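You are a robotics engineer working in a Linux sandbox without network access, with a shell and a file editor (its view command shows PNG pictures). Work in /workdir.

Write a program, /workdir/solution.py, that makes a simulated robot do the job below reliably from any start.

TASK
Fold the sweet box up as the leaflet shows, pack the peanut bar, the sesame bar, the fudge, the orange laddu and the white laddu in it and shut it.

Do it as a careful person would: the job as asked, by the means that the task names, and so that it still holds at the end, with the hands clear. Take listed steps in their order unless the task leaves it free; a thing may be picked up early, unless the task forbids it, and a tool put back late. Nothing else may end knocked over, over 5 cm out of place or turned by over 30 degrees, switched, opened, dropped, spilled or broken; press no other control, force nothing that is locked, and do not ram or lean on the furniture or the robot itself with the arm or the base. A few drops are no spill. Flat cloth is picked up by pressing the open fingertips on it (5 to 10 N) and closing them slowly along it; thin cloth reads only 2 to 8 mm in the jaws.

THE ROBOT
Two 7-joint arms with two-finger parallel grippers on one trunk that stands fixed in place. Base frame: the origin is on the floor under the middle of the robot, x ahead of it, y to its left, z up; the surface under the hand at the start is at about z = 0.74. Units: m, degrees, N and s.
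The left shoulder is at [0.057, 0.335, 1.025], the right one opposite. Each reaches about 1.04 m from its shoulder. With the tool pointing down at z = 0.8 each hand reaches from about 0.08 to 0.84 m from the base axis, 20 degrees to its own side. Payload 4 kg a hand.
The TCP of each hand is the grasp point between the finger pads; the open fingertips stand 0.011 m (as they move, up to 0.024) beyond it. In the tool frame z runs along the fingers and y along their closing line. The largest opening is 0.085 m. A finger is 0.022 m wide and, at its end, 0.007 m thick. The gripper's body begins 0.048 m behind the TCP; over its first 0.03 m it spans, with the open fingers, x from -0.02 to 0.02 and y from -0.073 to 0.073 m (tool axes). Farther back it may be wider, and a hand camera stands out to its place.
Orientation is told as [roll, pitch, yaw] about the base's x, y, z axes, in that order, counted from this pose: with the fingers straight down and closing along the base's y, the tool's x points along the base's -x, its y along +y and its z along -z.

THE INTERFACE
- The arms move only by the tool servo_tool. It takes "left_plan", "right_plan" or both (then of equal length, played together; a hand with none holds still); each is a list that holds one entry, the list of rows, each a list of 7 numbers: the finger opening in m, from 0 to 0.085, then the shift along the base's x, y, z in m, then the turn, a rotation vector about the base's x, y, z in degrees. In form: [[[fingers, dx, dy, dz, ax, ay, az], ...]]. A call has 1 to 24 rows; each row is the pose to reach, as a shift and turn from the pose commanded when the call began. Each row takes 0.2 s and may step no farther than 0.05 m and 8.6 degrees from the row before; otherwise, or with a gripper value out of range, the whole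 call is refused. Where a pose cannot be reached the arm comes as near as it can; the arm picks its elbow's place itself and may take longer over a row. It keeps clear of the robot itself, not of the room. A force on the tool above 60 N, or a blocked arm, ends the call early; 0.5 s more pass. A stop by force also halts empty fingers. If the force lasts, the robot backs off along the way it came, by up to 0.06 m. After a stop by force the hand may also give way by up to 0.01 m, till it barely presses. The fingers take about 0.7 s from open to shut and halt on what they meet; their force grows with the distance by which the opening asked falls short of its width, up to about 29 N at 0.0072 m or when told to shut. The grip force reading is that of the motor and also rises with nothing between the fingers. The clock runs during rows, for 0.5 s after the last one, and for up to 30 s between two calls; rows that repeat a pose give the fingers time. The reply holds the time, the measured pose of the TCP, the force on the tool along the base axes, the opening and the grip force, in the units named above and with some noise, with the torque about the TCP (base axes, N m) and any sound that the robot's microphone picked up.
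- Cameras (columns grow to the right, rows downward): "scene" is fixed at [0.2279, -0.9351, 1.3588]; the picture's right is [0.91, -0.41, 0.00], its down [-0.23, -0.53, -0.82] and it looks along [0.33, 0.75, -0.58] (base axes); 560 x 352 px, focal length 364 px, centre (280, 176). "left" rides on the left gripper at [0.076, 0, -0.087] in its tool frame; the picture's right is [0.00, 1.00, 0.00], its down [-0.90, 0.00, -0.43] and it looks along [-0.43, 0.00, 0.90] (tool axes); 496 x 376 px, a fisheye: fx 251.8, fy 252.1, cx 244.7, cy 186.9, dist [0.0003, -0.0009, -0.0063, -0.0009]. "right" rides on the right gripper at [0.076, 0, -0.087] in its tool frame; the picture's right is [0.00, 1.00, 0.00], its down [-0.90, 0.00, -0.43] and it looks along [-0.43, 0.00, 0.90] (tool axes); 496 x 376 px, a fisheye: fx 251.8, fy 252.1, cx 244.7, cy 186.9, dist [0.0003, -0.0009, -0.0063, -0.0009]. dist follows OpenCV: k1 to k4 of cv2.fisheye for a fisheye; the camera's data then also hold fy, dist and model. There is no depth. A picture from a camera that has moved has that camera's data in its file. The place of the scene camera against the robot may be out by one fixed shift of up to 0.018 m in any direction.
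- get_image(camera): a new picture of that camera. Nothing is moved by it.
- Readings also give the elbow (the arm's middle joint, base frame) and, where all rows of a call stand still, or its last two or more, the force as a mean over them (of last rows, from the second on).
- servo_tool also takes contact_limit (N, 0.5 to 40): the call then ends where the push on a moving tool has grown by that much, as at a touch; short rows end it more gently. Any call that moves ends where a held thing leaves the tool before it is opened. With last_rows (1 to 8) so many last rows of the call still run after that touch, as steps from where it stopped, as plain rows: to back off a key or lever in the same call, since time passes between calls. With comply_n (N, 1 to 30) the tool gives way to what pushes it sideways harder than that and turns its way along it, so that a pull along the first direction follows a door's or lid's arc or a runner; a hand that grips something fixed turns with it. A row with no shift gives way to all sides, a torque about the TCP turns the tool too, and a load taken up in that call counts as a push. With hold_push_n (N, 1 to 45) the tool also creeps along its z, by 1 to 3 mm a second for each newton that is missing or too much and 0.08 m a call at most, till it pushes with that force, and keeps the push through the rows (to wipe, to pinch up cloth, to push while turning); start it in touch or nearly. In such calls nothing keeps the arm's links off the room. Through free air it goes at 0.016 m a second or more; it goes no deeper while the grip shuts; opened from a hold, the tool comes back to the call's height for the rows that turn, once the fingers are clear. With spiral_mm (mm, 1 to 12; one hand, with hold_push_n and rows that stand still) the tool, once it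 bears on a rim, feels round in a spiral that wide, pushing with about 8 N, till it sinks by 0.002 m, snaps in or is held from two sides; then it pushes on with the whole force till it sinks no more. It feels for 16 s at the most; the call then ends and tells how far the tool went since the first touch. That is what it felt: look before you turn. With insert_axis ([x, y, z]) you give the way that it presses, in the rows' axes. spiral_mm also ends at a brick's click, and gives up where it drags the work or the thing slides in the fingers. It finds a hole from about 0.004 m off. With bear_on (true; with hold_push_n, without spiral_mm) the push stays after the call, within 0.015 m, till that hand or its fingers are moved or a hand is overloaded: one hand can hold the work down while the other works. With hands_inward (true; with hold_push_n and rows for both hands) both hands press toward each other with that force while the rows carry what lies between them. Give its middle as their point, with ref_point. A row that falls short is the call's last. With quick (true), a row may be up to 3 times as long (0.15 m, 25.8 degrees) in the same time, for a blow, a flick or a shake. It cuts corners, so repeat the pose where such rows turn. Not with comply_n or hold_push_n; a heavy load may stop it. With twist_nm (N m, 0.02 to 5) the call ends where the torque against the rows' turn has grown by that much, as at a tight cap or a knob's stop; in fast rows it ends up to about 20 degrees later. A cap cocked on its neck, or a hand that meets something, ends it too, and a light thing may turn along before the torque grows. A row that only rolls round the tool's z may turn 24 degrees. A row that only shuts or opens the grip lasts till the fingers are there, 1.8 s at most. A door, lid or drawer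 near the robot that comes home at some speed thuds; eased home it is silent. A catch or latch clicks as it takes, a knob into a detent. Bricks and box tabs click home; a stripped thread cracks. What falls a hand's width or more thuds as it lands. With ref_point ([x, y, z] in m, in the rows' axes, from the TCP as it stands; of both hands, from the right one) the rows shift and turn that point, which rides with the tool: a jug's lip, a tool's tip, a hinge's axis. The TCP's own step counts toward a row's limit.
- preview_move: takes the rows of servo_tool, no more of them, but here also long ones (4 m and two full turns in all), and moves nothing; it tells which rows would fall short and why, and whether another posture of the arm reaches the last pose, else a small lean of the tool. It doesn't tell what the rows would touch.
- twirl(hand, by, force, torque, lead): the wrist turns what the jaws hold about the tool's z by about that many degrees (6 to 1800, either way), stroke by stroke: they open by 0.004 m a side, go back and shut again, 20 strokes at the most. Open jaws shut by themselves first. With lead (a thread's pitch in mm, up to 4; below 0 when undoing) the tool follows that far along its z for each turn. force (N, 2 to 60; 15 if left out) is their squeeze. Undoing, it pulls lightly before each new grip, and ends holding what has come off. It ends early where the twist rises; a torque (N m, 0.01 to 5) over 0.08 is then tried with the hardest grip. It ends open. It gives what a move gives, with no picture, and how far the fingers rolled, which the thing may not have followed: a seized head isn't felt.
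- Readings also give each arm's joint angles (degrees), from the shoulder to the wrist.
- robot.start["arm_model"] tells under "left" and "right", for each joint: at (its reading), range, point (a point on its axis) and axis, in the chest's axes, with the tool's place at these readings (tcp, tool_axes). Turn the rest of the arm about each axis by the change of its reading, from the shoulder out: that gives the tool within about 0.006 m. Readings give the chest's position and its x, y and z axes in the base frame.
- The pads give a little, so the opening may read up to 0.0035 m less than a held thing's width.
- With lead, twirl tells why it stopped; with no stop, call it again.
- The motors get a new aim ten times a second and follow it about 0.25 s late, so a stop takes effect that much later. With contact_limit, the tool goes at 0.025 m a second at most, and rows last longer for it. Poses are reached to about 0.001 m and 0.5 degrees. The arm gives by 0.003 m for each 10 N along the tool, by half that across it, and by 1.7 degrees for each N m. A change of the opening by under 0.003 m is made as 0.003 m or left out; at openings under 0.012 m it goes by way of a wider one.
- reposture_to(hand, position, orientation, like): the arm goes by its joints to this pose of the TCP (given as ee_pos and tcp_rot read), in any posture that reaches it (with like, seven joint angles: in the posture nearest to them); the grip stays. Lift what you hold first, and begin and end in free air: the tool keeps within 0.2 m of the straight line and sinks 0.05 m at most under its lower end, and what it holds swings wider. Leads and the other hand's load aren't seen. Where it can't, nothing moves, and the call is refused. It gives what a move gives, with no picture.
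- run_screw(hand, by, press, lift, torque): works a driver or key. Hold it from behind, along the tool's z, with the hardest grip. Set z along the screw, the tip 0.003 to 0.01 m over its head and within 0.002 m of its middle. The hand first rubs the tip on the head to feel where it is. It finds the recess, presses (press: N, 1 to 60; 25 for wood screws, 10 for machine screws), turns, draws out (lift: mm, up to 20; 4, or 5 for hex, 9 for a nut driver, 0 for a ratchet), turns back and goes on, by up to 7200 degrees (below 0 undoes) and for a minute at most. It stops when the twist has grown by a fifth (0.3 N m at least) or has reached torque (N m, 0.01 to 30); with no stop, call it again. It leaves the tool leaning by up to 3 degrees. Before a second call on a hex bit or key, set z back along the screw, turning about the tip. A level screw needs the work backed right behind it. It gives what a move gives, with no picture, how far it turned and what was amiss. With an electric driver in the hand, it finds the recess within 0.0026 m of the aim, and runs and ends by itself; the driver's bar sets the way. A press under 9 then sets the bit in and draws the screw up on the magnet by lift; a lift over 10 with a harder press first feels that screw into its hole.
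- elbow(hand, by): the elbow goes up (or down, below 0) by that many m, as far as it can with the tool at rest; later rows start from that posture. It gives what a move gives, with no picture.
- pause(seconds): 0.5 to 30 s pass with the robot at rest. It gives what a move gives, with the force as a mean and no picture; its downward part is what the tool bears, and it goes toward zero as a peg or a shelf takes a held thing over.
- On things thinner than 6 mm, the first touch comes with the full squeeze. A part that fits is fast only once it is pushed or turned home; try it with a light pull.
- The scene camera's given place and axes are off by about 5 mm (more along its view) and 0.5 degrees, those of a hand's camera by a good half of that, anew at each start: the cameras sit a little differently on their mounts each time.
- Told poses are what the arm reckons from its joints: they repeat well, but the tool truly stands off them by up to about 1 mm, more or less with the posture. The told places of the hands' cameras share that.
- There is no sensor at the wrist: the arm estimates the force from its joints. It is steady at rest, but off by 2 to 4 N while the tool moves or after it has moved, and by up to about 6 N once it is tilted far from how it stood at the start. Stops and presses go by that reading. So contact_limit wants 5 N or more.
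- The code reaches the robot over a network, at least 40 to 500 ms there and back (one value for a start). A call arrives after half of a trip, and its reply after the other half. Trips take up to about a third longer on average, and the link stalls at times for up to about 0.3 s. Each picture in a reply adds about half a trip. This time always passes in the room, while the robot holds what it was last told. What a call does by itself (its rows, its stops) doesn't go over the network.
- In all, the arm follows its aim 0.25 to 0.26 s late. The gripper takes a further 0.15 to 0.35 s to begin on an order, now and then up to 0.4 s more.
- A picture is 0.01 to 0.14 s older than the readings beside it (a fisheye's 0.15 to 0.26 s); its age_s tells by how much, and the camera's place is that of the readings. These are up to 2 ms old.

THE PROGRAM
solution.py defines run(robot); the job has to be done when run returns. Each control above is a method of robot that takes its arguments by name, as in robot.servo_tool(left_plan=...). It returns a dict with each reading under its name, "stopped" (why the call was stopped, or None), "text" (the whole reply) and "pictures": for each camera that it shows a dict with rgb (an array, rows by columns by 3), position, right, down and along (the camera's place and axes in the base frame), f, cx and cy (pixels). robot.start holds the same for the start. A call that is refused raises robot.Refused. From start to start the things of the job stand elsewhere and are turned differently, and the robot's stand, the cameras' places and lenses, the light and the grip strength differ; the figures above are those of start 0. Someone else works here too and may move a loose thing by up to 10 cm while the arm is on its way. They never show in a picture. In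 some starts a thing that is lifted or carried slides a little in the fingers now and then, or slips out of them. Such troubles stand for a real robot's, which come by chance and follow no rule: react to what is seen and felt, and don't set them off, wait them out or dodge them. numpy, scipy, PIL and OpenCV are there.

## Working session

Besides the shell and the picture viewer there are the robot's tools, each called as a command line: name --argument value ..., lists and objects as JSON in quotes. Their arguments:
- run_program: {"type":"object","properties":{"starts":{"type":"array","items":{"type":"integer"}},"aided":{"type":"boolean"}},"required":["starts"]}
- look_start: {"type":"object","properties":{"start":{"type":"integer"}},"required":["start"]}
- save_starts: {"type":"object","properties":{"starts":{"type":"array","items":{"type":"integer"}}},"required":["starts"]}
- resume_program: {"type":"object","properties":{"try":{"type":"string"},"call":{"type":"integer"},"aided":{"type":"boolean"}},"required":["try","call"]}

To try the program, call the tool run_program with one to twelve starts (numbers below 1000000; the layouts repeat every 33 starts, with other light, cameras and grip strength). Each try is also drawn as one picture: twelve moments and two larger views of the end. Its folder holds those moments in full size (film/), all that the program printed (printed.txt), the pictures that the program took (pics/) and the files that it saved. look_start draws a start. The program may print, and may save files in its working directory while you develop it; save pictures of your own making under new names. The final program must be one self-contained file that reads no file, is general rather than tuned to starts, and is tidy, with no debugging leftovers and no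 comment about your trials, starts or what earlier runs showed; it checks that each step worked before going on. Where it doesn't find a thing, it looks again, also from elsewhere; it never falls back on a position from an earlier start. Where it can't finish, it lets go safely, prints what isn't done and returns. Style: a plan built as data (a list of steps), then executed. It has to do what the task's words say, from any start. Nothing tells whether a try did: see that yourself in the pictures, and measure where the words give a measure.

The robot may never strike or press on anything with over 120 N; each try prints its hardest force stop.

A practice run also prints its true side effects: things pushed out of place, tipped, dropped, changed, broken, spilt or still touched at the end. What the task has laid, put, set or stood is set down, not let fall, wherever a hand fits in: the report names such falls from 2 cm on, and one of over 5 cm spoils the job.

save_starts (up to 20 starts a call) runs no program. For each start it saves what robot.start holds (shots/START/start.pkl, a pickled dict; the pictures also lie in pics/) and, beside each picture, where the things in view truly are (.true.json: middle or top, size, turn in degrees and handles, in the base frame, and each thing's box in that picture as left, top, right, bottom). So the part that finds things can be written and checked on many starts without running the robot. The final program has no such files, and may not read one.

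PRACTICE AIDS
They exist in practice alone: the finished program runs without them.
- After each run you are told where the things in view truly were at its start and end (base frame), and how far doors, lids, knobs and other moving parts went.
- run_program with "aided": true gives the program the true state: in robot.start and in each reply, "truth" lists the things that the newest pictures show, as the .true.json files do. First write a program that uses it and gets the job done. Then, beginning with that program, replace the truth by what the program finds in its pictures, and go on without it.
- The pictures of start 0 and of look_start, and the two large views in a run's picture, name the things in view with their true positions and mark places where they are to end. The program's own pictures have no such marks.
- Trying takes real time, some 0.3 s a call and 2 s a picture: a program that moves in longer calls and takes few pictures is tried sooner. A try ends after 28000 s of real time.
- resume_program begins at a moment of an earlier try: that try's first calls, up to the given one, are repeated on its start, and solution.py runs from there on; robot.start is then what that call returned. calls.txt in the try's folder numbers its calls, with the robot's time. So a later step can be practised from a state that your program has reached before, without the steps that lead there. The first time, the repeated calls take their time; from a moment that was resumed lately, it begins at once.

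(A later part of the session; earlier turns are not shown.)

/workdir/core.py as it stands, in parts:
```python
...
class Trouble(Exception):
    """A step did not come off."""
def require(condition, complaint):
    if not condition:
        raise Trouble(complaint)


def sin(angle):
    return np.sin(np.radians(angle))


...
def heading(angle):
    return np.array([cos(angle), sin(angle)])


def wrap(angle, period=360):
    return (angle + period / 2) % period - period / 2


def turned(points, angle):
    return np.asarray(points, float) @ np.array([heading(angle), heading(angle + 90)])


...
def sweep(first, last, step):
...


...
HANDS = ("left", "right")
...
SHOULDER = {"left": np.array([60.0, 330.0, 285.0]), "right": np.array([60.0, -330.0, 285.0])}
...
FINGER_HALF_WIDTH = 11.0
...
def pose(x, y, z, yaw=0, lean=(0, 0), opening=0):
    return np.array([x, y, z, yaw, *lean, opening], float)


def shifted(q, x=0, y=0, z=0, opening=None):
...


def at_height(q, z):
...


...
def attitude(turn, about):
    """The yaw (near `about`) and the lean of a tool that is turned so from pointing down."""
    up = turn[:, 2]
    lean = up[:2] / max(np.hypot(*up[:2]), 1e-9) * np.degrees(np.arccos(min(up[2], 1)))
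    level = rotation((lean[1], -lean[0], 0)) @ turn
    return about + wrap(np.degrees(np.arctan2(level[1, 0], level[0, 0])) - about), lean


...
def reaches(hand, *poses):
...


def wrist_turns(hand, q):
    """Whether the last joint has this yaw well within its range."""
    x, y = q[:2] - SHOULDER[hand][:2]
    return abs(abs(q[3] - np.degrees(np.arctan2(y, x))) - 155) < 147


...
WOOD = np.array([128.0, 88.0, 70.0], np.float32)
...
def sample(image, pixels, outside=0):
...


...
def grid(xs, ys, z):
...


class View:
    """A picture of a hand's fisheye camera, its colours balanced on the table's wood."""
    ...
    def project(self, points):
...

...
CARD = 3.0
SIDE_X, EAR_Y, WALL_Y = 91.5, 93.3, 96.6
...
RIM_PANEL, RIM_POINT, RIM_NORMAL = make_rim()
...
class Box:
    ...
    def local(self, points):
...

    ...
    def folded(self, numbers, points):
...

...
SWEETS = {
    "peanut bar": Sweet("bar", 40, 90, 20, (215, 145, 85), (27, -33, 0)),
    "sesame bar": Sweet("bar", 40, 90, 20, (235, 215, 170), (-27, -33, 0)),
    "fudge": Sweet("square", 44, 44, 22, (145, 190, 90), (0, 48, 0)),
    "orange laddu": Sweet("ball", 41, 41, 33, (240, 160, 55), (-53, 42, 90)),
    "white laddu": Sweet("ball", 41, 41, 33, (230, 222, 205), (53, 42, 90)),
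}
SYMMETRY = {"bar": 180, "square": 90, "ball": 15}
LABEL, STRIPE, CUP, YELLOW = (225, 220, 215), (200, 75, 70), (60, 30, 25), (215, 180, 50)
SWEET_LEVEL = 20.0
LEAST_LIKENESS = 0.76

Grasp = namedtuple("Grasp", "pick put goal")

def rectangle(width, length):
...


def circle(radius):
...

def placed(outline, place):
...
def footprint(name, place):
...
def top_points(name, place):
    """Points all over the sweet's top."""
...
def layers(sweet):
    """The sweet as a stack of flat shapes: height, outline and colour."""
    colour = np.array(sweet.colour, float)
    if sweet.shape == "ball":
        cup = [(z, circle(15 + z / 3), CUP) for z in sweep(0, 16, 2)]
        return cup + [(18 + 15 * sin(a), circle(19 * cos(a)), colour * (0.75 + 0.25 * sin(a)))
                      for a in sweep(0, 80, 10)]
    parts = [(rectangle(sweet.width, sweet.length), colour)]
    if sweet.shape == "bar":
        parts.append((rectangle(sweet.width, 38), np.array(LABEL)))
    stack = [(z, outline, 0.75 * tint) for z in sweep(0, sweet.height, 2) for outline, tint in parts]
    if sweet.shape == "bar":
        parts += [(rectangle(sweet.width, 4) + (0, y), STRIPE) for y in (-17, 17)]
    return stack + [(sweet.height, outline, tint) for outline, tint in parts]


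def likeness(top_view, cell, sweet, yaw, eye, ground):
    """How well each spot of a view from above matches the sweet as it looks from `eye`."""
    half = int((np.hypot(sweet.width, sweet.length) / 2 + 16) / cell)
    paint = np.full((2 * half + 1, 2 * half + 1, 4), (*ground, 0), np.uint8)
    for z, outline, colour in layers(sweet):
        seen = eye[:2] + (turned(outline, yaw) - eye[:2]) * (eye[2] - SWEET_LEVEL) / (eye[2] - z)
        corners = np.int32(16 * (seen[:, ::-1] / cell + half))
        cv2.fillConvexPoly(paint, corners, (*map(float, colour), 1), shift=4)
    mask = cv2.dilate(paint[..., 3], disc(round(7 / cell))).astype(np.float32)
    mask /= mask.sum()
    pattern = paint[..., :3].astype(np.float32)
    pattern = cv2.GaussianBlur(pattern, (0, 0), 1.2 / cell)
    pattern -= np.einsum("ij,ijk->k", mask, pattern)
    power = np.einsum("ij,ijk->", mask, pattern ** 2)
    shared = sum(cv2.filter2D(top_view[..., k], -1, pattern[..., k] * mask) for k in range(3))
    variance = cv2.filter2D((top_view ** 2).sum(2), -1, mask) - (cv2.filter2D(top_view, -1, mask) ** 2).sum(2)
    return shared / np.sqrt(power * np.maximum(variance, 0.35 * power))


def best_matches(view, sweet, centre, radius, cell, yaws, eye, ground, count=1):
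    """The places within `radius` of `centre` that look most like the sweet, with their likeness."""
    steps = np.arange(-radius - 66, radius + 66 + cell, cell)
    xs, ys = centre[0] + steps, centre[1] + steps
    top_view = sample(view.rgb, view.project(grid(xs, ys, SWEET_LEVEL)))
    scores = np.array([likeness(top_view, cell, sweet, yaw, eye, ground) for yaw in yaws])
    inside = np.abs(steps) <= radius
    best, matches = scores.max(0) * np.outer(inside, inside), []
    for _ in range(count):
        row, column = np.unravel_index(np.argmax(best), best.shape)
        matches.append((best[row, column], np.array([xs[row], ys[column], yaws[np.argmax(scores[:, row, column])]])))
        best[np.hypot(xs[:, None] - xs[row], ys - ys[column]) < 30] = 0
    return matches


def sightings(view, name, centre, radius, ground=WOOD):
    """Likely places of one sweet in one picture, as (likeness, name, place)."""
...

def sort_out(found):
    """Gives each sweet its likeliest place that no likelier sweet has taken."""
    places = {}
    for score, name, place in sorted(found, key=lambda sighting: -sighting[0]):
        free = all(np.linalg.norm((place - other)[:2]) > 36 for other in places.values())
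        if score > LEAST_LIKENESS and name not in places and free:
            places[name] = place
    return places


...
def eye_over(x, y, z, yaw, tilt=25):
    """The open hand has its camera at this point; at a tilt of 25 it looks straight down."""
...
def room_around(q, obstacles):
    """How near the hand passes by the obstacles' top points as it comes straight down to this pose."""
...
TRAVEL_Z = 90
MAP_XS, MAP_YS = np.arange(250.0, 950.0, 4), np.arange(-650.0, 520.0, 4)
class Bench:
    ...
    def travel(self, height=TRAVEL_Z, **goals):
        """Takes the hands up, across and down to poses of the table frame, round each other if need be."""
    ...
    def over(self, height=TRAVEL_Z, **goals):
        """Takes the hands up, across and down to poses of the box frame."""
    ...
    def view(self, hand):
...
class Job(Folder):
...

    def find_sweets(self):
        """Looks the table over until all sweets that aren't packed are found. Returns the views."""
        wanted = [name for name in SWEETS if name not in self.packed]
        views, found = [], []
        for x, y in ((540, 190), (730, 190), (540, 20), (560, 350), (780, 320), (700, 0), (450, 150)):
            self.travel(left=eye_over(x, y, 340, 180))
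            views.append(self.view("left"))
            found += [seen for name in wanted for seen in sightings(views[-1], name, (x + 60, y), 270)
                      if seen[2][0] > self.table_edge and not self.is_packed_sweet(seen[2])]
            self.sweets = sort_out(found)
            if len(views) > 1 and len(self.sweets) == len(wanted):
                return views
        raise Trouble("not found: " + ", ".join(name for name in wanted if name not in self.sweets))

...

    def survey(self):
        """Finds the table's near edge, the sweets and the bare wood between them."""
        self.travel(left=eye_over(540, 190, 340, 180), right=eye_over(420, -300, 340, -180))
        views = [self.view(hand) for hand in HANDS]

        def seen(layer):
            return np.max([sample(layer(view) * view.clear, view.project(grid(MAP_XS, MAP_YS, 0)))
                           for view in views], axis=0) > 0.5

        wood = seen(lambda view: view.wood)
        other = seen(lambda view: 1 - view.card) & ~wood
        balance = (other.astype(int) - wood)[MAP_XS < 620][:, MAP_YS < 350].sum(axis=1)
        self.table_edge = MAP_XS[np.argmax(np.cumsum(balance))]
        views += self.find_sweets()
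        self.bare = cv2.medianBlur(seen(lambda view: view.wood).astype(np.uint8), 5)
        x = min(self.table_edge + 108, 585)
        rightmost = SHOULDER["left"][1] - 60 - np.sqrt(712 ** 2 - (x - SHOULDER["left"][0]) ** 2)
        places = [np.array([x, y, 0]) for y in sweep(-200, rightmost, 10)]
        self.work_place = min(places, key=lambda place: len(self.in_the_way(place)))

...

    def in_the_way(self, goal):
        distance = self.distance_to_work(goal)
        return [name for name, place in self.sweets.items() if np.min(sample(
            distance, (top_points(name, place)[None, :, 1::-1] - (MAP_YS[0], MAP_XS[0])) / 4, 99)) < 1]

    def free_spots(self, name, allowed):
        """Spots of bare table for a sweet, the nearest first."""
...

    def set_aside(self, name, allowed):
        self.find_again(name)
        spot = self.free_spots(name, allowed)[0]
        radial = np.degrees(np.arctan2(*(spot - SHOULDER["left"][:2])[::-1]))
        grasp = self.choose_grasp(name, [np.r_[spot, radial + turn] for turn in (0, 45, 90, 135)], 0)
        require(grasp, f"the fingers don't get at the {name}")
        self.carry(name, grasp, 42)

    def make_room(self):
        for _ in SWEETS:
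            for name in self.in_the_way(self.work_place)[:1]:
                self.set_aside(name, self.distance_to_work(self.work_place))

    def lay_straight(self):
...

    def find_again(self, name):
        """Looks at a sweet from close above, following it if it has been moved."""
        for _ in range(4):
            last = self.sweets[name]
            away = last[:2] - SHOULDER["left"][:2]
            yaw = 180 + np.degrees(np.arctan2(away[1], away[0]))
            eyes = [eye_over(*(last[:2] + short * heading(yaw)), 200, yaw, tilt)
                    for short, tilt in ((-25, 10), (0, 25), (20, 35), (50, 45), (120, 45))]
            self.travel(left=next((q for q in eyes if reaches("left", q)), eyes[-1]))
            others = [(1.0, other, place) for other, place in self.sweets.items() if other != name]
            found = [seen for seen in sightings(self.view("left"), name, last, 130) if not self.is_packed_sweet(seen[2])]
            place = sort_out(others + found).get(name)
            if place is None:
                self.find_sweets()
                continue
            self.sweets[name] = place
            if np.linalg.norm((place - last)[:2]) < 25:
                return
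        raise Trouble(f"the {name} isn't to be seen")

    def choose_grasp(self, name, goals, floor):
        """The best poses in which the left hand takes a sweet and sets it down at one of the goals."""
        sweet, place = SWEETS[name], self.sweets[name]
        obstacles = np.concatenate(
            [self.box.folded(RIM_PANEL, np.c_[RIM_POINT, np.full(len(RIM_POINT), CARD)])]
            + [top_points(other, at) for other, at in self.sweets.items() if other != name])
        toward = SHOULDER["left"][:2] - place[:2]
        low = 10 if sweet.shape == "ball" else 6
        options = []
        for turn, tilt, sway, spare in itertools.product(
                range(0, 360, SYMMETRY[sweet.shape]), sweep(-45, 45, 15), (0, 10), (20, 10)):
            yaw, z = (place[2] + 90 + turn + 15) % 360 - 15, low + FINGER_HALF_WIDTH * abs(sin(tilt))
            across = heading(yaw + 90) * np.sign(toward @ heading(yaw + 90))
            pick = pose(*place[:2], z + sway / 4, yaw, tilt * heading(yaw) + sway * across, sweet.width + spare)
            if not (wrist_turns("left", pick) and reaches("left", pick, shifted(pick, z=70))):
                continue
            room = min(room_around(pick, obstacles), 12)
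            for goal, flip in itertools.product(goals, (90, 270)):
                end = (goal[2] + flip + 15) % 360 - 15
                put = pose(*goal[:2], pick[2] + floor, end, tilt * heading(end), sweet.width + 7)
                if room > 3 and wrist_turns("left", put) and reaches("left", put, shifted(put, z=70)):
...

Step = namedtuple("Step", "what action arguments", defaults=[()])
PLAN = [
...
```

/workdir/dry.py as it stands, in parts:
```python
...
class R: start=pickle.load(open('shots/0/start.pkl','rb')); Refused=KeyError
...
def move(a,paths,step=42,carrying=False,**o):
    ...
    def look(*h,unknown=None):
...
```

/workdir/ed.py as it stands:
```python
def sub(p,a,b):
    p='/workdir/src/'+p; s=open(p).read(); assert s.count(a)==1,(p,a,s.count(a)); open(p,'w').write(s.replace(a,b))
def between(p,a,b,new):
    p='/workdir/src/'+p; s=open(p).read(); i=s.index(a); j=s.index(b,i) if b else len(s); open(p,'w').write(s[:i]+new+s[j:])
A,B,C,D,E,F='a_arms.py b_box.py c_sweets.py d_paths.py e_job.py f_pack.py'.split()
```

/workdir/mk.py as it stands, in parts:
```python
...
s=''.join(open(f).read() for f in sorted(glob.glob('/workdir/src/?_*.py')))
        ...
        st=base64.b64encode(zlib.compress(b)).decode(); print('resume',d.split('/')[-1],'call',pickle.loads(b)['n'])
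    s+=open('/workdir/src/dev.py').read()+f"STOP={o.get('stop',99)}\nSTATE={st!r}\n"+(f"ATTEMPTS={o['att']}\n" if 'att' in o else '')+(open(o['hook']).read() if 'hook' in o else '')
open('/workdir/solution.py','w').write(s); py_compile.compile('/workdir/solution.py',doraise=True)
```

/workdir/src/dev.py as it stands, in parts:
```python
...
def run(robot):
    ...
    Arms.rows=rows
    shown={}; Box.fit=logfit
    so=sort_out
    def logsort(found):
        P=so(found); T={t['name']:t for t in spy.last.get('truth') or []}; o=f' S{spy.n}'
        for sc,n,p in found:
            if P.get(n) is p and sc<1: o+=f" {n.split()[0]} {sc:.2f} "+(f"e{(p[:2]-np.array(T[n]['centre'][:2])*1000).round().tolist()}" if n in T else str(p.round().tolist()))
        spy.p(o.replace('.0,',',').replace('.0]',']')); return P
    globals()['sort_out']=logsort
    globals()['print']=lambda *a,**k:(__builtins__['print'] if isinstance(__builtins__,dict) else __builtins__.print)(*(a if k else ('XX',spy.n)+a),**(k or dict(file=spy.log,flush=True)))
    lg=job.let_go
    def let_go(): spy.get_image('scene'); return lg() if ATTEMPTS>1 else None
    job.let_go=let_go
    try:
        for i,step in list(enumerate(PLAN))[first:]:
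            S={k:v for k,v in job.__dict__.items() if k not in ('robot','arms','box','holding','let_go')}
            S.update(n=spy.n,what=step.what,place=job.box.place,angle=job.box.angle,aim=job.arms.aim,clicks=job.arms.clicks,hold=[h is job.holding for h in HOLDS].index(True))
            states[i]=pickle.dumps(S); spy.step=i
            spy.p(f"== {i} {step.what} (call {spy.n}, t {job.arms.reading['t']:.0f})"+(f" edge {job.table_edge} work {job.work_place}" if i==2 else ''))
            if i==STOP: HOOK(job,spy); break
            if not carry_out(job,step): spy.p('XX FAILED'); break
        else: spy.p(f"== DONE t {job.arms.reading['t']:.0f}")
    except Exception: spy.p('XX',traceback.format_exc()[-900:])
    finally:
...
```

```bash
cd /workdir && python3 - <<'E'
from ed import *
sub(C,"""        parts += [(rectangle(sweet.width, 4) + (0, y), STRIPE) for y in (-17, 17)]
""","""        parts += [(rectangle(sweet.width, 4) + (0, y), STRIPE) for y in (-17, 17)]
        parts.append((rectangle(33, 15), LETTERING))
    else:
        parts.append((circle(14), 0.75 * colour + 0.25 * np.array(LABEL)))
""")
sub(C,"LABEL, STRIPE, CUP, YELLOW = (225, 220, 215), (200, 75, 70), (60, 30, 25), (215, 180, 50)",
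"LABEL, LETTERING, STRIPE = (225, 220, 215), (185, 175, 168), (200, 75, 70)\nCUP, YELLOW = (60, 30, 25), (190, 155, 35)")
sub(C,"    pattern = paint[..., :3].astype(np.float32)\n    pattern = cv2.GaussianBlur(pattern, (0, 0), 1.2 / cell)\n","    pattern = cv2.GaussianBlur(paint[..., :3].astype(np.float32), (0, 0), BLUR / cell)\n")
sub(C,"    top_view = sample(view.rgb, view.project(grid(xs, ys, SWEET_LEVEL)))\n","    top_view = cv2.GaussianBlur(sample(view.rgb, view.project(grid(xs, ys, SWEET_LEVEL))), (0, 0), BLUR / cell)\n")
sub(C,"SWEET_LEVEL = 20.0\n","SWEET_LEVEL, BLUR = 20.0, 2.2\n")
E
./mk.py; cat > t_sw2.py <<'E'
import pickle,glob,sys,collections
import core
from core import *
R=collections.defaultdict(list); Fa=collections.defaultdict(list); E=collections.defaultdict(list)
for d in sys.argv[1:]:
  for d in glob.glob('runs/'+d):
    O=pickle.load(open(d+'/out.pkl','rb'))
    for p in O['pics'][:24]:
        if p['hand']!='left' or not p['truth']: continue
        T={t['name']:t for t in p['truth']}; v=View('left',p['pic'],O['gain']['left'],O['errors']['left'])
        for n in SWEETS:
            if n not in T or T[n]['foot_top_z'][0]>.7415: continue
            c=np.array(T[n]['centre'][:2])*1000; px=v.project(np.r_[c,20])
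            if not(60<px[0]<436 and 30<px[1]<250): continue
            S=sightings(v,n,c,130); g=[s for s in S if np.linalg.norm(s[2][:2]-c)<12]
            R[n].append(g[0][0] if g else 0); Fa[n].append(max([s[0] for s in S if np.linalg.norm(s[2][:2]-c)>=12]+[0]))
            if g: E[n].append(np.linalg.norm(g[0][2][:2]-c))
for n in SWEETS: print(n,(np.sort(R[n])*100).astype(int),'false',(np.sort(Fa[n])[-6:]*100).astype(int),'err',np.round(np.percentile(E[n],[50,100]),1))
E
python3 t_sw2.py '054*' '049*' 048_start19 053_start3 053_start6
```

```text
peanut bar [83 83 87 88 89 90 90 91 91 93 93 93 93 93 94 94 94 94 94 94 94 95 95] false [63 63 63 64 67 80] err [1.  3.2]
sesame bar [ 0  0  0 56 63 65 65 68 72 81 85 87 90 90 91 91 91 92 92 92 92 93 94 94
 94 94 95 95 96 96] false [61 64 80 83 83 84] err [1.4 7.3]
fudge [ 0 62 64 72 75 75 76 77 79 80 81 81 84 85 85 86 86 86 87 87 87 87 88 88
 89 89 89 89 90 91 91 91 92 92 92 92 92 93 93 93 93 93] false [71 72 73 73 75 75] err [ 2.2 11.7]
orange laddu [ 0 79 84 85 85 85 85 86 86 87 87 87 88 88 89 89 89 90 90 90 91 91 92 92
 92 93 93 93 93 93 94 94 94 94 95 95 95 95 95 95 95 95 95 95 96 96 96 96
 96 96 96 96 98] false [72 72 76 76 76 78] err [2.  3.6]
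white laddu [74 78 84 91 91 92 93 94 95 95 95 95 96 96 96 96 96 96 96 97 97 97 98 98
 98 98 98 98 98 98] false [77 78 78 81 82 82] err [ 2.2 11.7]
```

```bash
cd /workdir && sed -i 's/^R=coll/I=[];R=coll/' t_sw2.py && python3 - <<'E'
s=open('/workdir/t_sw2.py').read()
s=s.replace("            if g: E[n]","            if R[n][-1]<.81: im=cv2.resize(cv2.getRectSubPix(np.clip(v.rgb,0,255).astype(np.uint8),(100,100),tuple(px)),(130,130)); cv2.putText(im,f'{n[:3]} {R[n][-1]:.2f} {p[\"step\"]}',(2,12),0,.45,(255,0,0),1); I.append(im)\n            if g: E[n]")
s+="I+=[I[0]*0]*(-len(I)%8); cv2.imwrite('tmp/m.png',np.vstack([np.hstack(I[i:i+8]) for i in range(0,len(I),8)])[...,::-1])\n"
open('/workdir/t_sw2.py','w').write(s)
E
python3 t_sw2.py '054*' '049*' 048_start19 053_start3 053_start6 >/dev/null
```

```text
(no output)
```

View /workdir/tmp/m.png

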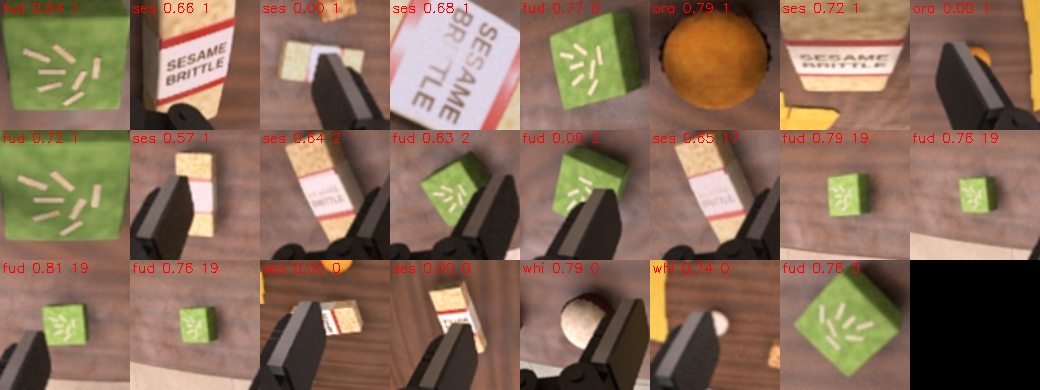

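```bash
cd /workdir && python3 - <<'E'
from ed import *
between(C,"def best_matches","def sort_out",'''def best_matches(view, sweet, centre, radius, cell, yaws, eye, count=1):
    """The places within `radius` of `centre` that look most like the sweet, with their likeness."""
    steps = np.arange(-radius - 66, radius + 66 + cell, cell)
    xs, ys = centre[0] + steps, centre[1] + steps
    pixels = view.project(grid(xs, ys, SWEET_LEVEL))
    top_view = cv2.GaussianBlur(sample(view.rgb, pixels), (0, 0), BLUR / cell)
    bare = max((sample(layer, pixels) > 0.5 for layer in (view.wood, view.card)), key=np.sum)
    ground = np.median(np.vstack([top_view[bare], WOOD]), axis=0).clip(0, 255)
    scores = np.array([likeness(top_view, cell, sweet, yaw, eye, ground) for yaw in yaws])
    inside = np.abs(steps) <= radius
    best, matches = scores.max(0) * np.outer(inside, inside), []
    for _ in range(count):
        row, column = np.unravel_index(np.argmax(best), best.shape)
        yaw = yaws[np.argmax(scores[:, row, column])]
        matches.append((best[row, column], np.array([xs[row], ys[column], yaw])))
        best[np.hypot(xs[:, None] - xs[row], ys - ys[column]) < 30] = 0
    return matches


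def tint_error(view, sweet, place):
    """How far the colour seen at both ends of a sweet's top is from its own."""
    ends = [(x, side * (sweet.length / 2 - inward)) for x in (-6, 0, 6) for side in (-1, 1) for inward in (6, 9, 12)]
    points = np.c_[placed(ends, place), np.full(len(ends), SWEET_LEVEL)]
    colour = np.median(sample(view.rgb, view.project(points)[None])[0], axis=0) + 1
    return np.linalg.norm(colour / colour.sum() - np.divide(sweet.colour, sum(sweet.colour)))


def sightings(view, name, centre, radius):
    """Likely places of one sweet in one picture, as (likeness, name, place)."""
    sweet = SWEETS[name]
    ball = sweet.shape == "ball"
    yaws = [0] if ball else np.arange(0, SYMMETRY[sweet.shape], 12)
    found = []
    for rough, place in best_matches(view, sweet, centre, radius, 3, yaws, np.array([0, 0, 1e4]), 3):
        if rough > 0.35:
            yaws = [0] if ball else place[2] + sweep(-12, 12, 2)
            score, place = best_matches(view, sweet, place, 14, 1, yaws, view.at - (*place[:2], 0))[0]
            found.append((score - 2 * max(tint_error(view, sweet, place) - TINT_SPREAD, 0), name, place))
    return found


''')
sub(C,"LEAST_LIKENESS = 0.76","LEAST_LIKENESS, TINT_SPREAD = 0.76, 0.9")
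sub(C,"LABEL, LETTERING, STRIPE = (225, 220, 215), (185, 175, 168), (200, 75, 70)\nCUP, YELLOW = (60, 30, 25), (190, 155, 35)","LABEL, LETTERING, STRIPE, CUP = (225, 220, 215), (185, 175, 168), (200, 75, 70), (60, 30, 25)")
s=open('/workdir/t_sw2.py').read()
s=s.replace("            if g: E[n]","""            for s_ in S:
                if s_[0]>.68:
                    sw=SWEETS[n]; ends=[(x,side*(sw.length/2-i)) for x in (-6,0,6) for side in (-1,1) for i in (6,9,12)]
                    col=np.median(sample(v.rgb,v.project(np.c_[placed(ends,s_[2]),np.full(len(ends),20)])[None])[0],axis=0); TT[n,bool(g) and s_ is g[0]].append((tint_error(v,sw,s_[2]),*col))
            if g: E[n]""").replace("I=[];","I=[];TT=collections.defaultdict(list);")
s+="for k in sorted(TT): a=np.array(TT[k]); print(k,len(a),np.percentile(a[:,0],[0,25,50,90,100]).round(3),np.median(a[:,1:],0).round())\n"
open('/workdir/t_sw2.py','w').write(s)
E
./mk.py; python3 t_sw2.py '054*' '049*' 048_start19 053_start3 053_start6 '033*' | cut -c1-75
```

```text
peanut bar [ 0 82 83 84 88 89 89 90 90 91 91 92 93 94 94 94 94 94 94 94 94 
 95 95] false [63 64 66 78 79 87] err [1.  3.2]
sesame bar [ 0  0  0 51 55 63 64 65 68 72 77 79 85 86 89 91 91 91 91 92 92 
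 92 94 94 94 94 94 94 95 96 96 96] false [67 70 80 83 84 84] err [1.4 6.3]
fudge [55 63 66 72 75 76 77 78 78 79 79 79 79 80 80 82 83 83 83 85 86 86 87
 87 88 88 88 89 89 89 89 89 90 91 91 91 91 91 91 91 92 92 92 93 93 94 94] f
orange laddu [ 0  0 77 80 83 85 85 86 86 86 87 87 87 88 89 89 89 89 89 89 8
 91 91 91 91 92 92 92 92 92 93 93 93 93 94 94 94 95 95 95 95 95 95 95 95
 95 95 95 96 96 96 96 96 96 97 97 97] false [68 68 70 72 72 73] err [1.4 3.
white laddu [74 79 85 91 92 92 93 94 95 95 95 96 96 96 96 96 96 96 97 97 97
 97 98 98 98 98 98 98 98 98 99] false [78 78 79 81 82 83] err [ 2.1 11.7]
('fudge', False) 6 [0.146 0.147 0.148 0.166 0.168] [225. 220. 198.]
('fudge', True) 45 [0.036 0.045 0.051 0.064 0.073] [175. 198. 110.]
('orange laddu', False) 12 [0.033 0.064 0.137 0.226 0.239] [237. 183.  90.]
('orange laddu', True) 58 [0.01  0.021 0.027 0.06  0.082] [243. 157.  58.]
('peanut bar', False) 3 [0.068 0.095 0.121 0.153 0.161] [243. 210. 167.]
('peanut bar', True) 25 [0.019 0.023 0.026 0.043 0.071] [220. 151.  99.]
('sesame bar', False) 5 [0.055 0.095 0.099 0.127 0.136] [225. 156. 105.]
('sesame bar', True) 27 [0.008 0.014 0.021 0.042 0.067] [247. 212. 167.]
('white laddu', False) 39 [0.014 0.018 0.024 0.217 0.288] [235. 206. 196.]
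('white laddu', True) 34 [0.013 0.017 0.028 0.048 0.071] [242. 218. 200.]
```

```bash
cd /workdir && python3 - <<'E'
from ed import *
for a,b in (((215, 145, 85),(220,151,99)),((235, 215, 170),(245,212,167)),((145, 190, 90),(170,198,105)),((240, 160, 55),(243,157,58)),((230, 222, 205),(242,218,200))): sub(C,str(a),str(b))
sub(C,"0.76, 0.9","0.76, 0.06")
E
./mk.py; python3 t_sw2.py '054*' '049*' 048_start19 053_start3 053_start6 '033*' | grep -A1 -E "^fudge|'fudge', True"; python3 t_sw.py | awk '{printf "%s%s", $0, (NR%2?"   ":"\n")}' | sed -E 's/ -?[0-9] \|/|/g; s/ [0-9]\.[0-9]//g; s/ \|/|/g'
```

```text
fudge [ 0 64 65 72 77 77 79 82 82 85 85 86 86 86 87 87 87 88 88 88 89 89 89 89
 90 90 90 90 91 91 92 92 92 92 93 93 93 93 94 95 95 95 95 95 95 95 96 97] false [62 62 63 64 64 69] err [ 2.  11.4]
--
('fudge', True) 45 [0.004 0.011 0.019 0.033 0.042] [176. 197. 110.]
('orange laddu', False) 3 [0.038 0.039 0.039 0.053 0.057] [236. 173.  63.]
|96/68|96/83|96/63|85/35|97/69  |94/70|94/84|95/61|89/29|97/77
|93/84|94/73|96/63|--/37|98/78  |95/56|--/72|--/71|98/47|99/66
|--/64|94/65|94/56|89/56|97/76  |96/83|94/73|96/64|96/43|98/74
|95/73|95/82|97/58|90/33|75/73  |86/73|94/72|95/53|95/28|99/72
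|95/82|93/72|96/52|96/34|89/66  |--/80|93/0|94/57|97/36|99/68
10|90/61|91/86|95/54|66/18|98/72   11|94/72|95/78|97/61|95/31|98/69
12|94/76|95/79|95/62|94/37|97/76   13|89/63|84/82|91/69|67/12|93/82
14|94/81|94/76|95/59|79/41|99/79   15|95/74|92/79|95/62|--/37|97/72
16|94/65|93/83|95/60|89/27|98/77   17|95/69|89/80|97/53|96/33|98/76
18|93/84|92/74|95/64|--/37|98/72   19|69/81 -10|94/59|95/56|97/34|88/74
20|95/58|--/82|92/53|--/40|97/65   21|86/73|95/67|95/62|96/38|98/87
22|64/60|90/56|96/59|91/30|97/82   23|69/73|93/63|96/51|94/39|--/83
24|94/69|85/76|95/61|--/47|98/74   25|92/60|--/78|84/60|--/55|98/78
26|95/56|--/75|96/61|96/39|99/67   27|93/70|--/73|96/75|96/39|97/77
28|96/58|--/82|96/61|94/32|98/73   29|91/87|95/75|95/61|97/36|97/76
30|96/75|93/84|97/60|92/29|97/71   31|94/76|91/76|95/60|--/62|98/77
32|94/84|92/74|94/65|97/42|97/80   
```

```bash
cd /workdir && cat lay.py | head -20; cat > t_gr.py <<'E'
import json,glob,pickle,time
from core import *
def things(s):
    T={}
    for f in glob.glob(f'shots/{s}/pics/*.true.json'):
        for t in json.load(open(f))['things']: T[t['name']]=t
    return T
for s in range(33):
    T=things(s)
    for n in SWEETS:
        p=np.r_[np.array(T[n]['centre'][:2])*1000,T[n]['yaw']]; a=p[:2]-SHOULDER['left'][:2]; r=np.linalg.norm(a); b=p[:2]-SHOULDER['right'][:2]
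        if r>770: print(s,n,p,round(r),'off',round(wrap(p[2]+90-np.degrees(np.arctan2(a[1],a[0])),SYMMETRY[SWEETS[n].shape])),'R',round(np.linalg.norm(b)))
E
python3 t_gr.py
```

```text
import json,glob,numpy as np,cv2,pickle
exec(open('base.py').read()); exec(open('box.py').read())
def things(s):
    T={}
    for f in glob.glob(f'shots/{s}/pics/*.true.json'):
        for t in json.load(open(f))['things']: T[t['name']]=t
    return T
SW=['peanut bar','sesame bar','fudge','orange laddu','white laddu']
if __name__=='__main__':
    M=np.full((6*200,6*290,3),255,np.uint8)
    for s in range(33):
        T=things(s); im=M[s//6*200:s//6*200+200,s%6*290:s%6*290+290]
        px=lambda P:np.int32([[(0.55-p[1])*220,(1.1-p[0])*220] for p in P])
        b=T['sweet box']; R=rz(b['yaw']-180)[:2,:2]
        for n,p in PANELS.items(): cv2.fillPoly(im,[px(np.array(p[3])@R.T/1000+b['centre'][:2])],(0,200,255) if n!='base' else (0,160,220))
        o=f"{s:2d} box {b['centre'][0]:.2f} {b['centre'][1]:.2f} {(b['yaw'])%360-180:4.0f} |"
        for n,c in zip(SW,[(0,60,140),(120,160,180),(0,180,0),(0,100,255),(150,150,150)]):
            if n not in T: o+='      --      '; continue
            t=T[n]; a,l=t['size'][0]/2,t['size'][1]/2
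            cv2.fillPoly(im,[px(np.array([(a,l),(-a,l),(-a,-l),(a,-l)])@rz(t['yaw'])[:2,:2].T+t['centre'][:2])],c)
3 fudge [813. -26.  92.] 833 off 27 R 812
5 white laddu [846.  70.  83.] 828 off -4 R 882
8 sesame bar [851. 179. -44.] 805 off 57 R 941
11 peanut bar [835.  95.  15.] 810 off -58 R 884
16 peanut bar [ 792.  -13. -168.] 808 off -53 R 798
20 sesame bar [807. -12.  16.] 822 off -49 R 812
25 sesame bar [796.  85. 179.] 776 off -73 R 845
25 fudge [968.  68. -98.] 945 off 8 R 991
26 sesame bar [768.  13. -95.] 776 off 19 R 787
27 sesame bar [775.  -5. 148.] 790 off 83 R 785
27 white laddu [826. 159. -86.] 785 off 2 R 909
28 sesame bar [894. 159. -14.] 851 off 88 R 967
29 fudge [844. 193. -98.] 796 off 2 R 942
30 sesame bar [848. 177. 112.] 803 off 33 R 937
31 orange laddu [810.  63.  83.] 796 off -2 R 847
```

```bash
cd /workdir && python3 - <<'E'
from ed import *
sub(A,'''def wrap(angle''','''def bearing(way):
    return np.degrees(np.arctan2(way[1], way[0]))


def wrap(angle''')
sub(A,"wrap(np.degrees(np.arctan2(level[1, 0], level[0, 0])) - about)","wrap(bearing(level[:, 0]) - about)")
sub(A,'''    x, y = q[:2] - SHOULDER[hand][:2]
    return abs(abs(q[3] - np.degrees(np.arctan2(y, x))) - 155) < 147''','''    return abs(abs(q[3] - bearing(q[:3] - SHOULDER[hand])) - 155) < 147''')
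sub(C,"(27, -33, 0)","(30, -36, 0)"); sub(C,"(-27, -33, 0)","(-30, -36, 0)"); sub(C,"(-53, 42, 90)","(-54, 43, 90)"); sub(C,"(53, 42, 90)","(54, 43, 90)")
sub(C,'''Grasp = namedtuple''','''# The jaws are asked for this much less than a sweet's width: it holds, and doesn't dent.
SQUEEZE = 1.25

Grasp = namedtuple''')
between(F,"    def find_sweets","    def survey",'''    def others(self, *names):
        """All sweets but these, as sure sightings."""
        return [(1.0, other, place) for other, place in self.sweets.items() if other not in names]

    def find_sweets(self):
        """Looks the table over until all sweets that aren't packed are found. Returns the views."""
        wanted = [name for name in SWEETS if name not in self.packed]
        views, found = [], self.others(*wanted)
        for x, y in ((540, 190), (730, 190), (540, 20), (560, 350), (780, 320), (700, 0), (450, 150)):
            self.travel(left=eye_over(x, y, 340, 180))
            views.append(self.view("left"))
            found += [seen for name in wanted for seen in sightings(views[-1], name, (x + 60, y), 270)
                      if seen[2][0] > self.table_edge]
            places = sort_out(found)
            if len(views) > 1 and len(places) == len(SWEETS):
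                self.sweets = places
                return views
        raise Trouble("not found: " + ", ".join(name for name in wanted if name not in places))

''')
between(F,"    def set_aside","    def make_room",'''    def set_aside(self, name, allowed):
        """Moves a sweet to a free spot within easy reach, first turning one that lies crosswise far off."""
        for _ in range(4):
            self.find_again(name)
            spot = self.free_spots(name, allowed)[0]
            radial = bearing(spot - SHOULDER["left"][:2])
            grasp = self.choose_grasp(name, [np.r_[spot, radial + turn] for turn in (90, 45, 135, 0)], 0)
            if grasp:
                return self.carry(name, grasp)
            self.nudge(name)
        raise Trouble(f"the fingers don't get at the {name}")

''')
between(F,"    def find_again","Step = namedtuple",'''    def find_again(self, name):
        """Looks at a sweet from close above, following it if it has been moved."""
        for _ in range(4):
            last = self.sweets[name]
            yaw = 180 + bearing(last - SHOULDER["left"])
            eyes = [eye_over(*(last[:2] + short * heading(yaw)), 200, yaw, tilt)
                    for short, tilt in ((-25, 10), (0, 25), (20, 35), (50, 45), (120, 45))]
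            self.travel(left=next((q for q in eyes if reaches("left", q)), eyes[-1]))
            place = sort_out(self.others(name) + sightings(self.view("left"), name, last, 130)).get(name)
            if place is None:
                self.find_sweets()
                continue
            self.sweets[name] = place
            if np.linalg.norm((place - last)[:2]) < 25:
                return
        raise Trouble(f"the {name} isn't to be seen")

    def is_at(self, name, place, height, within):
        """Whether the left hand's camera sees the sweet so high over this place."""
        view = self.view("left")
        view.at[2] -= height
        return any(score > 0.5 and np.linalg.norm((seen - place)[:2]) < within
                   for score, _, seen in sightings(view, name, place, within))

    def obstacles(self, name):
        """The top points of the box and of the other sweets."""
        rim = self.box.folded(RIM_PANEL, np.c_[RIM_POINT, np.full(len(RIM_POINT), CARD)])
        return np.concatenate([rim] + [top_points(other, place) for _, other, place in self.others(name)])

    def nudge(self, name):
        """Draws one end of a sweet toward the left shoulder."""
        sweet, place = SWEETS[name], self.sweets[name]
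        yaw = 180 + bearing(place - SHOULDER["left"])
        ends = placed([(0, side * (sweet.length - sweet.width) * 0.7) for side in (-1, 1)], place)
        hooks = [pose(*(end - (26 + 0.65 * lean) * heading(yaw)), 12, yaw, lean * heading(yaw))
                 for lean in (25, 35, 50) for end in ends]
        hook = max(hooks, key=lambda q: (reaches("left", q), min(room_around(q, self.obstacles(name)), 20)))
        drawn = shifted(hook, *(62 * heading(yaw)))
        self.travel(left=shifted(hook, z=36))
        require(not self.arms.move({"left": [hook, drawn]}, 10, contact_limit=9), f"the {name} doesn't slide")
        self.move(20, left=[shifted(drawn, *(-8 * heading(yaw)), 36)])

    def choose_grasp(self, name, goals, floor):
        """The best poses in which the left hand takes a sweet and sets it down at the first goal that it can."""
        sweet, place, obstacles = SWEETS[name], self.sweets[name], self.obstacles(name)
        toward = SHOULDER["left"][:2] - place[:2]
        low, sways = (10 if sweet.shape == "ball" else 6), ((0,) if sweet.shape == "square" else (0, 10))
        picks = []
        for turn, tilt, sway, spare in itertools.product(
                range(0, 360, SYMMETRY[sweet.shape]), sweep(-50, 50, 12.5), sways, (20, 10)):
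            yaw, z = (place[2] + 90 + turn + 15) % 360 - 15, low + FINGER_HALF_WIDTH * abs(sin(tilt))
            across = heading(yaw + 90) * np.sign(toward @ heading(yaw + 90))
            pick = pose(*place[:2], z + sway / 4, yaw, tilt * heading(yaw) + sway * across, sweet.width + spare)
            if wrist_turns("left", pick) and reaches("left", pick, shifted(pick, z=70)):
                room = min(room_around(pick, obstacles), 12)
                if room > 2:
                    picks.append((abs(tilt) + 5 * sway - spare - 6 * room, tilt, pick))
        for goal in goals:
            options = []
            for tilt, flip in itertools.product({tilt for _, tilt, _ in picks}, (90, 270)):
                yaw, z = (goal[2] + flip + 15) % 360 - 15, floor + low + FINGER_HALF_WIDTH * abs(sin(tilt))
                put = pose(*goal[:2], z, yaw, tilt * heading(yaw), sweet.width + 6)
                if wrist_turns("left", put) and reaches("left", put, shifted(put, z=70)) and room_around(put, obstacles) > 2:
                    options += [(cost + 0.08 * (abs(pick[3] - self.arms.aim["left"][3]) + abs(yaw - pick[3])), pick, put)
                                for cost, pick_tilt, pick in picks if pick_tilt == tilt]
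            if options:
                return Grasp(*min(options, key=lambda option: option[0])[1:], goal)
        return None

    def carry(self, name, grasp):
        """Picks a sweet up gently, carries it no higher than need be and sets it down."""
        pick, put, goal = grasp
        sweet = SWEETS[name]
        grip = sweet.width - SQUEEZE
        self.travel(left=shifted(pick, z=36))
        require(self.is_at(name, self.sweets[name], 0, 6), f"the {name} has been moved")
        require(not self.arms.move({"left": [pick]}, 12, contact_limit=8), f"the fingers came down on the {name}")
        self.move(left=[shifted(pick, opening=grip)] * 3)
        path = []
        for q in np.linspace(pick, put, int(np.linalg.norm((put - pick)[:2]) / 30) + 2):
            over_wall = np.abs(self.box.local(q[:2])).max() < WALL_Y + sweet.length / 2 + 50
            path.append(shifted(q, z=64 if over_wall and self.box.angle["front wall"] else 42, opening=grip))
        path = [path[0], *path, path[-1], shifted(put, z=36, opening=grip)]
        require(not self.arms.move({"left": path}, 35, carrying=True), f"the {name} slipped out")
        require(self.is_at(name, goal, 36, 14), f"the {name} isn't between the fingers")
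        self.sweets[name] = goal
        self.arms.move({"left": [shifted(put, z=0.5, opening=grip)]}, 12, carrying=True, contact_limit=8)
        down = shifted(self.arms.aim["left"], opening=put[6])
        self.move(25, left=[down] * 3 + [at_height(down, TRAVEL_Z)])

    def is_inside(self, name):
        """Whether a sweet lies in the tray, clear of where the wings and the flap come down."""
        outline = self.box.local(footprint(name, self.sweets[name]))
        return np.all((outline > (-82, -89)) & (outline < (82, 80)))

    def free_slots(self, name):
        """Places in the tray that are clear of the other sweets, the sweet's own first."""
        own = np.array(SWEETS[name].slot, float)
        slots = [own + way for way in itertools.product(range(-108, 109, 6), range(-108, 109, 6), (0, 90))]
        taken = np.concatenate([[(0, 0, 0)]] + [top_points(other, at) for _, other, at in self.others(name)])[:, :2]
        for slot in sorted(slots, key=lambda slot: np.linalg.norm((slot - own) / (1, 1, 10))):
            goal = np.r_[placed(slot[:2], self.box.place), slot[2] + self.box.place[2]]
            apart = np.abs(turned(taken - goal[:2], -goal[2])) - (SWEETS[name].width / 2, SWEETS[name].length / 2)
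            if np.all(np.abs(footprint(name, slot) + (0, 4)) < (76, 79)) and apart.max(axis=1).min() > 5:
                yield goal

    def pack(self, name):
        """Lays a sweet in the tray; one that lies awkwardly is first set down nearer."""
        self.over(left=eye_over(10, 40, 200, 160, 15))
        self.look(*HANDS)
        self.find_again(name)
        if not self.is_inside(name):
            grasp = self.choose_grasp(name, self.free_slots(name), CARD)
            if not grasp:
                self.set_aside(name, self.distance_to_tray())
                self.find_again(name)
                grasp = self.choose_grasp(name, self.free_slots(name), CARD)
            require(grasp, f"the fingers don't get at the {name}")
            self.carry(name, grasp)
            self.find_again(name)
        require(self.is_inside(name), f"the {name} doesn't lie in the tray")
        self.packed.append(name)


''')
sub(F,'''    def in_the_way''','''    def distance_to_tray(self):
        """A map of the distance to the tray and its open lid."""
        x, y = np.moveaxis(self.box.local(grid(MAP_XS, MAP_YS, 0)[..., :2]), -1, 0)
        return np.maximum(np.abs(x), y) - WALL_Y - 20

    def in_the_way''')
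E
cat dry.py; ./mk.py res=047_start19:17
```

```text
import core,sys,pickle,numpy as np
from core import *
core.require=lambda *a:None
class R: start=pickle.load(open('shots/0/start.pkl','rb')); Refused=KeyError
W={}
def move(a,paths,step=42,carrying=False,**o):
    f=sys._getframe(1)
    while f.f_code.co_name in ('move','go','travel','over'): f=f.f_back
    k=(cur,f"{f.f_code.co_name}:{f.f_lineno-f.f_code.co_firstlineno}"); rows=a.rows(paths,step); T[0]+=len(rows)*.2+.9
    w=W.setdefault(k,dict(gap=99,Lmin=999,Lmax=0,Rmin=999,Rmax=0,Lturn=0,Rturn=0))
    for r in rows:
        w['gap']=min(w['gap'],gap_between(**{**a.aim,**r}))
        for h,q in r.items():
            H=h[0].upper(); s=stretch(h,q); w[H+'min']=min(w[H+'min'],s); w[H+'max']=max(w[H+'max'],s); w[H+'turn']|=not wrist_turns(h,q)
    a.aim.update(rows[-1])
Arms.move=move
for x,y,ahead in ((482,-200,40),(482,-260,-10),(585,-200,40),(595,-215,-10)):
    j=Job(R); T=[0]; j.arms.measured=lambda h,o=None:j.arms.aim[h]; j.arms.force=lambda h:np.array([0,0,23.])
    def look(*h,unknown=None):
        for n in unknown or ():
            if n in EDGES and j.box.angle[n]==0: j.box.angle[n]=38 if 'front' in n else 15
            if 'ear' in n and j.box.angle[n]==0: j.box.angle[n]=-38
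    j.look=look; j.box.place=np.array([x,y,0.]); j.work_place=j.box.place.copy(); j.table_edge=x-108; j.sweets={'fudge':np.array([x,ahead+22,0.])}; j.arms.clicks=2
    j.arms.aim={'left':j.box.to_table(pose(0,60,90,112,(-12,30))),'right':j.box.to_table(pose(0,-230,90,-225))}
    for i,s in list(enumerate(PLAN))[4:]:
        cur=i
        if 'pack' not in s.what and 'check' not in s.what: s.action(j,*s.arguments)
print('time',T)
for k,w in W.items():
    bad={a:round(b) for a,b in w.items() if (a=='gap' and b<12) or ('min' in a and b<262) or ('max' in a and b>720) or ('turn' in a and b)}
    if bad: print(k,bad)
resume 047_start19 call 246
```

```bash
cd /workdir && python3 - <<'E'
from ed import *
sub(F,"/ (1, 1, 10))","/ (1, 1, 2))")
sub(F,"""            grasp = self.choose_grasp(name, self.free_slots(name), CARD)
            if not grasp:""","""            grasp = self.choose_grasp(name, itertools.islice(self.free_slots(name), 9), CARD)
            if not grasp:""")
s=open('src/dev.py').read()
s=s.replace("    globals()['sort_out']=logsort\n","""    globals()['sort_out']=logsort
    si=sightings
    def logsight(view,name,c,r):
        S=si(view,name,c,r)
        if r<20: spy.p(f' A{spy.n}',*[f'{sc:.2f} {(p-c)[:2].round()}' for sc,_,p in S[:1]])
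        return S
    globals()['sightings']=logsight
""")
open('src/dev.py','w').write(s)
E
./mk.py res=047_start19:17 att=2
```

```text
resume 047_start19 call 246
```

resume_program --try "047_start19" --call 246 --aided true

```text
start 19: the program ran to its end; ended at 476 s after 83 calls; force stops 0; side effects: none; picture: runs/055_start19/film.png
truly, at the start (base frame, m): sweet box middle [0.613, -0.16, 0.741], turned 179.0 degrees; peanut bar middle [0.688, 0.139, 0.75], turned -86.0 degrees; sweet box inside top [0.613, -0.162, 0.743], turned 179.0 degrees; sesame bar middle [0.655, 0.297, 0.75], turned -92.0 degrees; fudge middle [0.493, 0.278, 0.751], turned 94.0 degrees; orange laddu middle [0.519, 0.138, 0.756], turned 178.0 degrees; white laddu middle [0.795, 0.105, 0.756], turned 117.0 degrees; sweet box right side middle [0.496, -0.158, 0.741], turned to 0.0 degrees (shut 90.0, open 0.0); sweet box right front ear middle [0.498, -0.036, 0.741], turned to -0.0 degrees (shut 90.0, open 0.0); sweet box right back ear middle [0.495, -0.28, 0.741], turned to 0.0 degrees (shut 90.0, open 0.0); sweet box front wall middle [0.615, -0.038, 0.741], turned to -0.0 degrees (shut 90.0, open 0.0); sweet box wall top middle [0.615, -0.009, 0.741], turned to -0.0 degrees (shut 90.0, open 0.0); sweet box inner wall middle [0.616, 0.02, 0.741], turned to 0.0 degrees (shut 90.0, open 0.0); sweet box back wall middle [0.612, -0.282, 0.741], turned to -0.0 degrees (shut 90.0, open 0.0); sweet box left side middle [0.73, -0.162, 0.741], turned to 0.0 degrees (shut 90.0, open 0.0); sweet box left front ear middle [0.732, -0.039, 0.741], turned to -0.0 degrees (shut 90.0, open 0.0)
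truly, at the end (base frame, m): sweet box middle [0.53, -0.086, 0.741], turned -180.0 degrees; peanut bar middle [0.561, -0.122, 0.753], turned 180.0 degrees; sweet box inside top [0.53, -0.087, 0.743], turned -180.0 degrees; sesame bar middle [0.501, -0.121, 0.753], turned 180.0 degrees; fudge middle [0.531, -0.038, 0.754], turned 90.0 degrees; orange laddu middle [0.519, 0.138, 0.756], turned 177.0 degrees; white laddu middle [0.795, 0.105, 0.756], turned 117.0 degrees; sweet box wall top middle [0.53, 0.008, 0.793], turned to 78.1 degrees (shut 90.0, open 0.0); sweet box right side middle [0.438, -0.086, 0.767], turned to 88.6 degrees (shut 90.0, open 0.0); sweet box right front ear middle [0.467, 0.008, 0.768], turned to 89.6 degrees (shut 90.0, open 0.0); sweet box inner wall middle [0.53, 0.004, 0.769], turned to 100.9 degrees (shut 90.0, open 0.0); sweet box front wall middle [0.53, 0.011, 0.767], turned to 89.6 degrees (shut 90.0, open 0.0); sweet box right lid wing middle [0.444, -0.306, 0.822], turned to 91.0 degrees (shut 90.0, open 0.0); sweet box right back ear middle [0.466, -0.18, 0.768], turned to 88.5 degrees (shut 90.0, open 0.0); sweet box left side middle [0.622, -0.086, 0.767], turned to 88.6 degrees (shut 90.0, open 0.0); sweet box back wall middle [0.53, -0.205, 0.753], turned to 25.9 degrees (shut 90.0, open 0.0)
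truly, parts that move: sweet box right side turns from 90 (shut) to 0 (open) degrees: 0 at the start, 0 to 88.6 on the way, 88.6 at the end; sweet box right front ear turns from 90 (shut) to 0 (open) degrees: -0 at the start, -0 to 89.6 on the way, 89.6 at the end; sweet box right back ear turns from 90 (shut) to 0 (open) degrees: 0 at the start, 0 to 88.5 on the way, 88.5 at the end; sweet box front wall turns from 90 (shut) to 0 (open) degrees: -0 at the start, -0 to 89.6 on the way, 89.6 at the end; sweet box wall top turns from 90 (shut) to 0 (open) degrees: -0 at the start, -0 to 78.1 on the way, 78.1 at the end; sweet box inner wall turns from 90 (shut) to 0 (open) degrees: 0 at the start, 0 to 100.9 on the way, 100.9 at the end; sweet box back wall turns from 90 (shut) to 0 (open) degrees: -0 at the start, -0 to 25.9 on the way, 25.9 at the end; sweet box left side turns from 90 (shut) to 0 (open) degrees: 0 at the start, 0 to 88.6 on the way, 88.6 at the end
```

```bash
cd /workdir && ./lg 1
```

```text
03/09:32
## 055_start19
== 17 pack the peanut bar (call 246, t 347)
247 pack:2 L-36,56,86 *fw90 *wt78 *iw101 *f45 *ns89 *nbe88 *fs89 *ffe90 *fbe89
V249 250 0.81 at [531.3 -85.8 -0.1] err [ 1.6 0.1 -0.1] fw=89/90 bw=25 f=46/45 ns=87/89 nfe=89 nbe=88/88 nwi=88 fs=90/89 ffe=89/90 fbe=89/89 fwi=89
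250 find_again:7 L124,236,90 *nwi91 *fwi89
S251 peanut 0.90 e[0, -1]
A253 0.81 [0. 1.]
255 carry:8 L155,224,6 w39.1 g1
256 carry:14 L29,-36,72 w39.1 g2 *bw26
257 carry:14 L29,-36,45 w39.1 g2
A258 0.72 [0. 3.]
259 carry:17 L29,-36,9 w39.1 g2
S262
S264 sesame 0.92 e[-1, 2] fudge 0.88 e[-2, 1] orange 0.93 e[-2, 2] white 0.98 e[-2, 2]
S266 sesame 0.92 e[-1, 2] fudge 0.88 e[-2, 1] orange 0.93 e[-2, 2] white 0.99 e[-1, 1]
S268 sesame 0.92 e[-1, 2] fudge 0.88 e[-2, 1] orange 0.93 e[-2, 2] white 0.99 e[-1, 1] peanut 0.83 e[-1, -1]
S270 peanut 0.79 e[-2, 0]
== 18 pack the sesame bar (call 270, t 392)
V273 253 0.81 at [531.4 -85.1 -0.1] err [ 1.6 0.8 -0. ]
S275 sesame 0.93 e[0, 0]
A277 0.80 [-1.  0.]
279 carry:8 L122,382,6 w38.4 g5
280 carry:14 L-31,-36,46 w38.4 g5
A281 0.82 [-2.  2.]
282 carry:17 L-31,-36,10 w38.4 g5
S285 sesame 0.88 e[-2, 0]
== 19 pack the fudge (call 285, t 415)
286 pack:2 L-36,57,85 *nfe90
V288 250 0.83 at [531.2 -85. -0. ] err [1.5 0.9 0. ]
S290 fudge 0.89 e[1, 1]
A292 0.79 [-3.  0.]
294 carry:8 L-38,364,6 w43.2 g2
295 carry:14 L-1,47,45 w43.2 g2
A296 0.53 [0. 3.]
297 carry:17 L-1,48,9 w43.2 g1
S300 fudge 0.78 e[-1, -1]
== 20 pack the orange laddu (call 300, t 440)
V303 237 0.80 at [531.2 -84.6 0. ] err [1.5 1.3 0.1]
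S305 orange 0.95 e[-1, 1]
A307 0.80 [0 0]
A311 0.32 [19. -1.]
XX 311 pack the orange laddu: the orange laddu isn't between the fingers
V316 329 0.92 at [529.6 -84.5 0.1] err [-0.4 1.2 0.1] ffe=75
V319 268 0.85 at [529.7 -84. 0.1] err [-0. 1.9 0.1] ffe=76/90
S321 orange 0.97 e[-1, 1]
A323 0.81 [0 0]
A327 0.26 [20.  1.]
XX 327 pack the orange laddu: the orange laddu isn't between the fingers
XX FAILED
```

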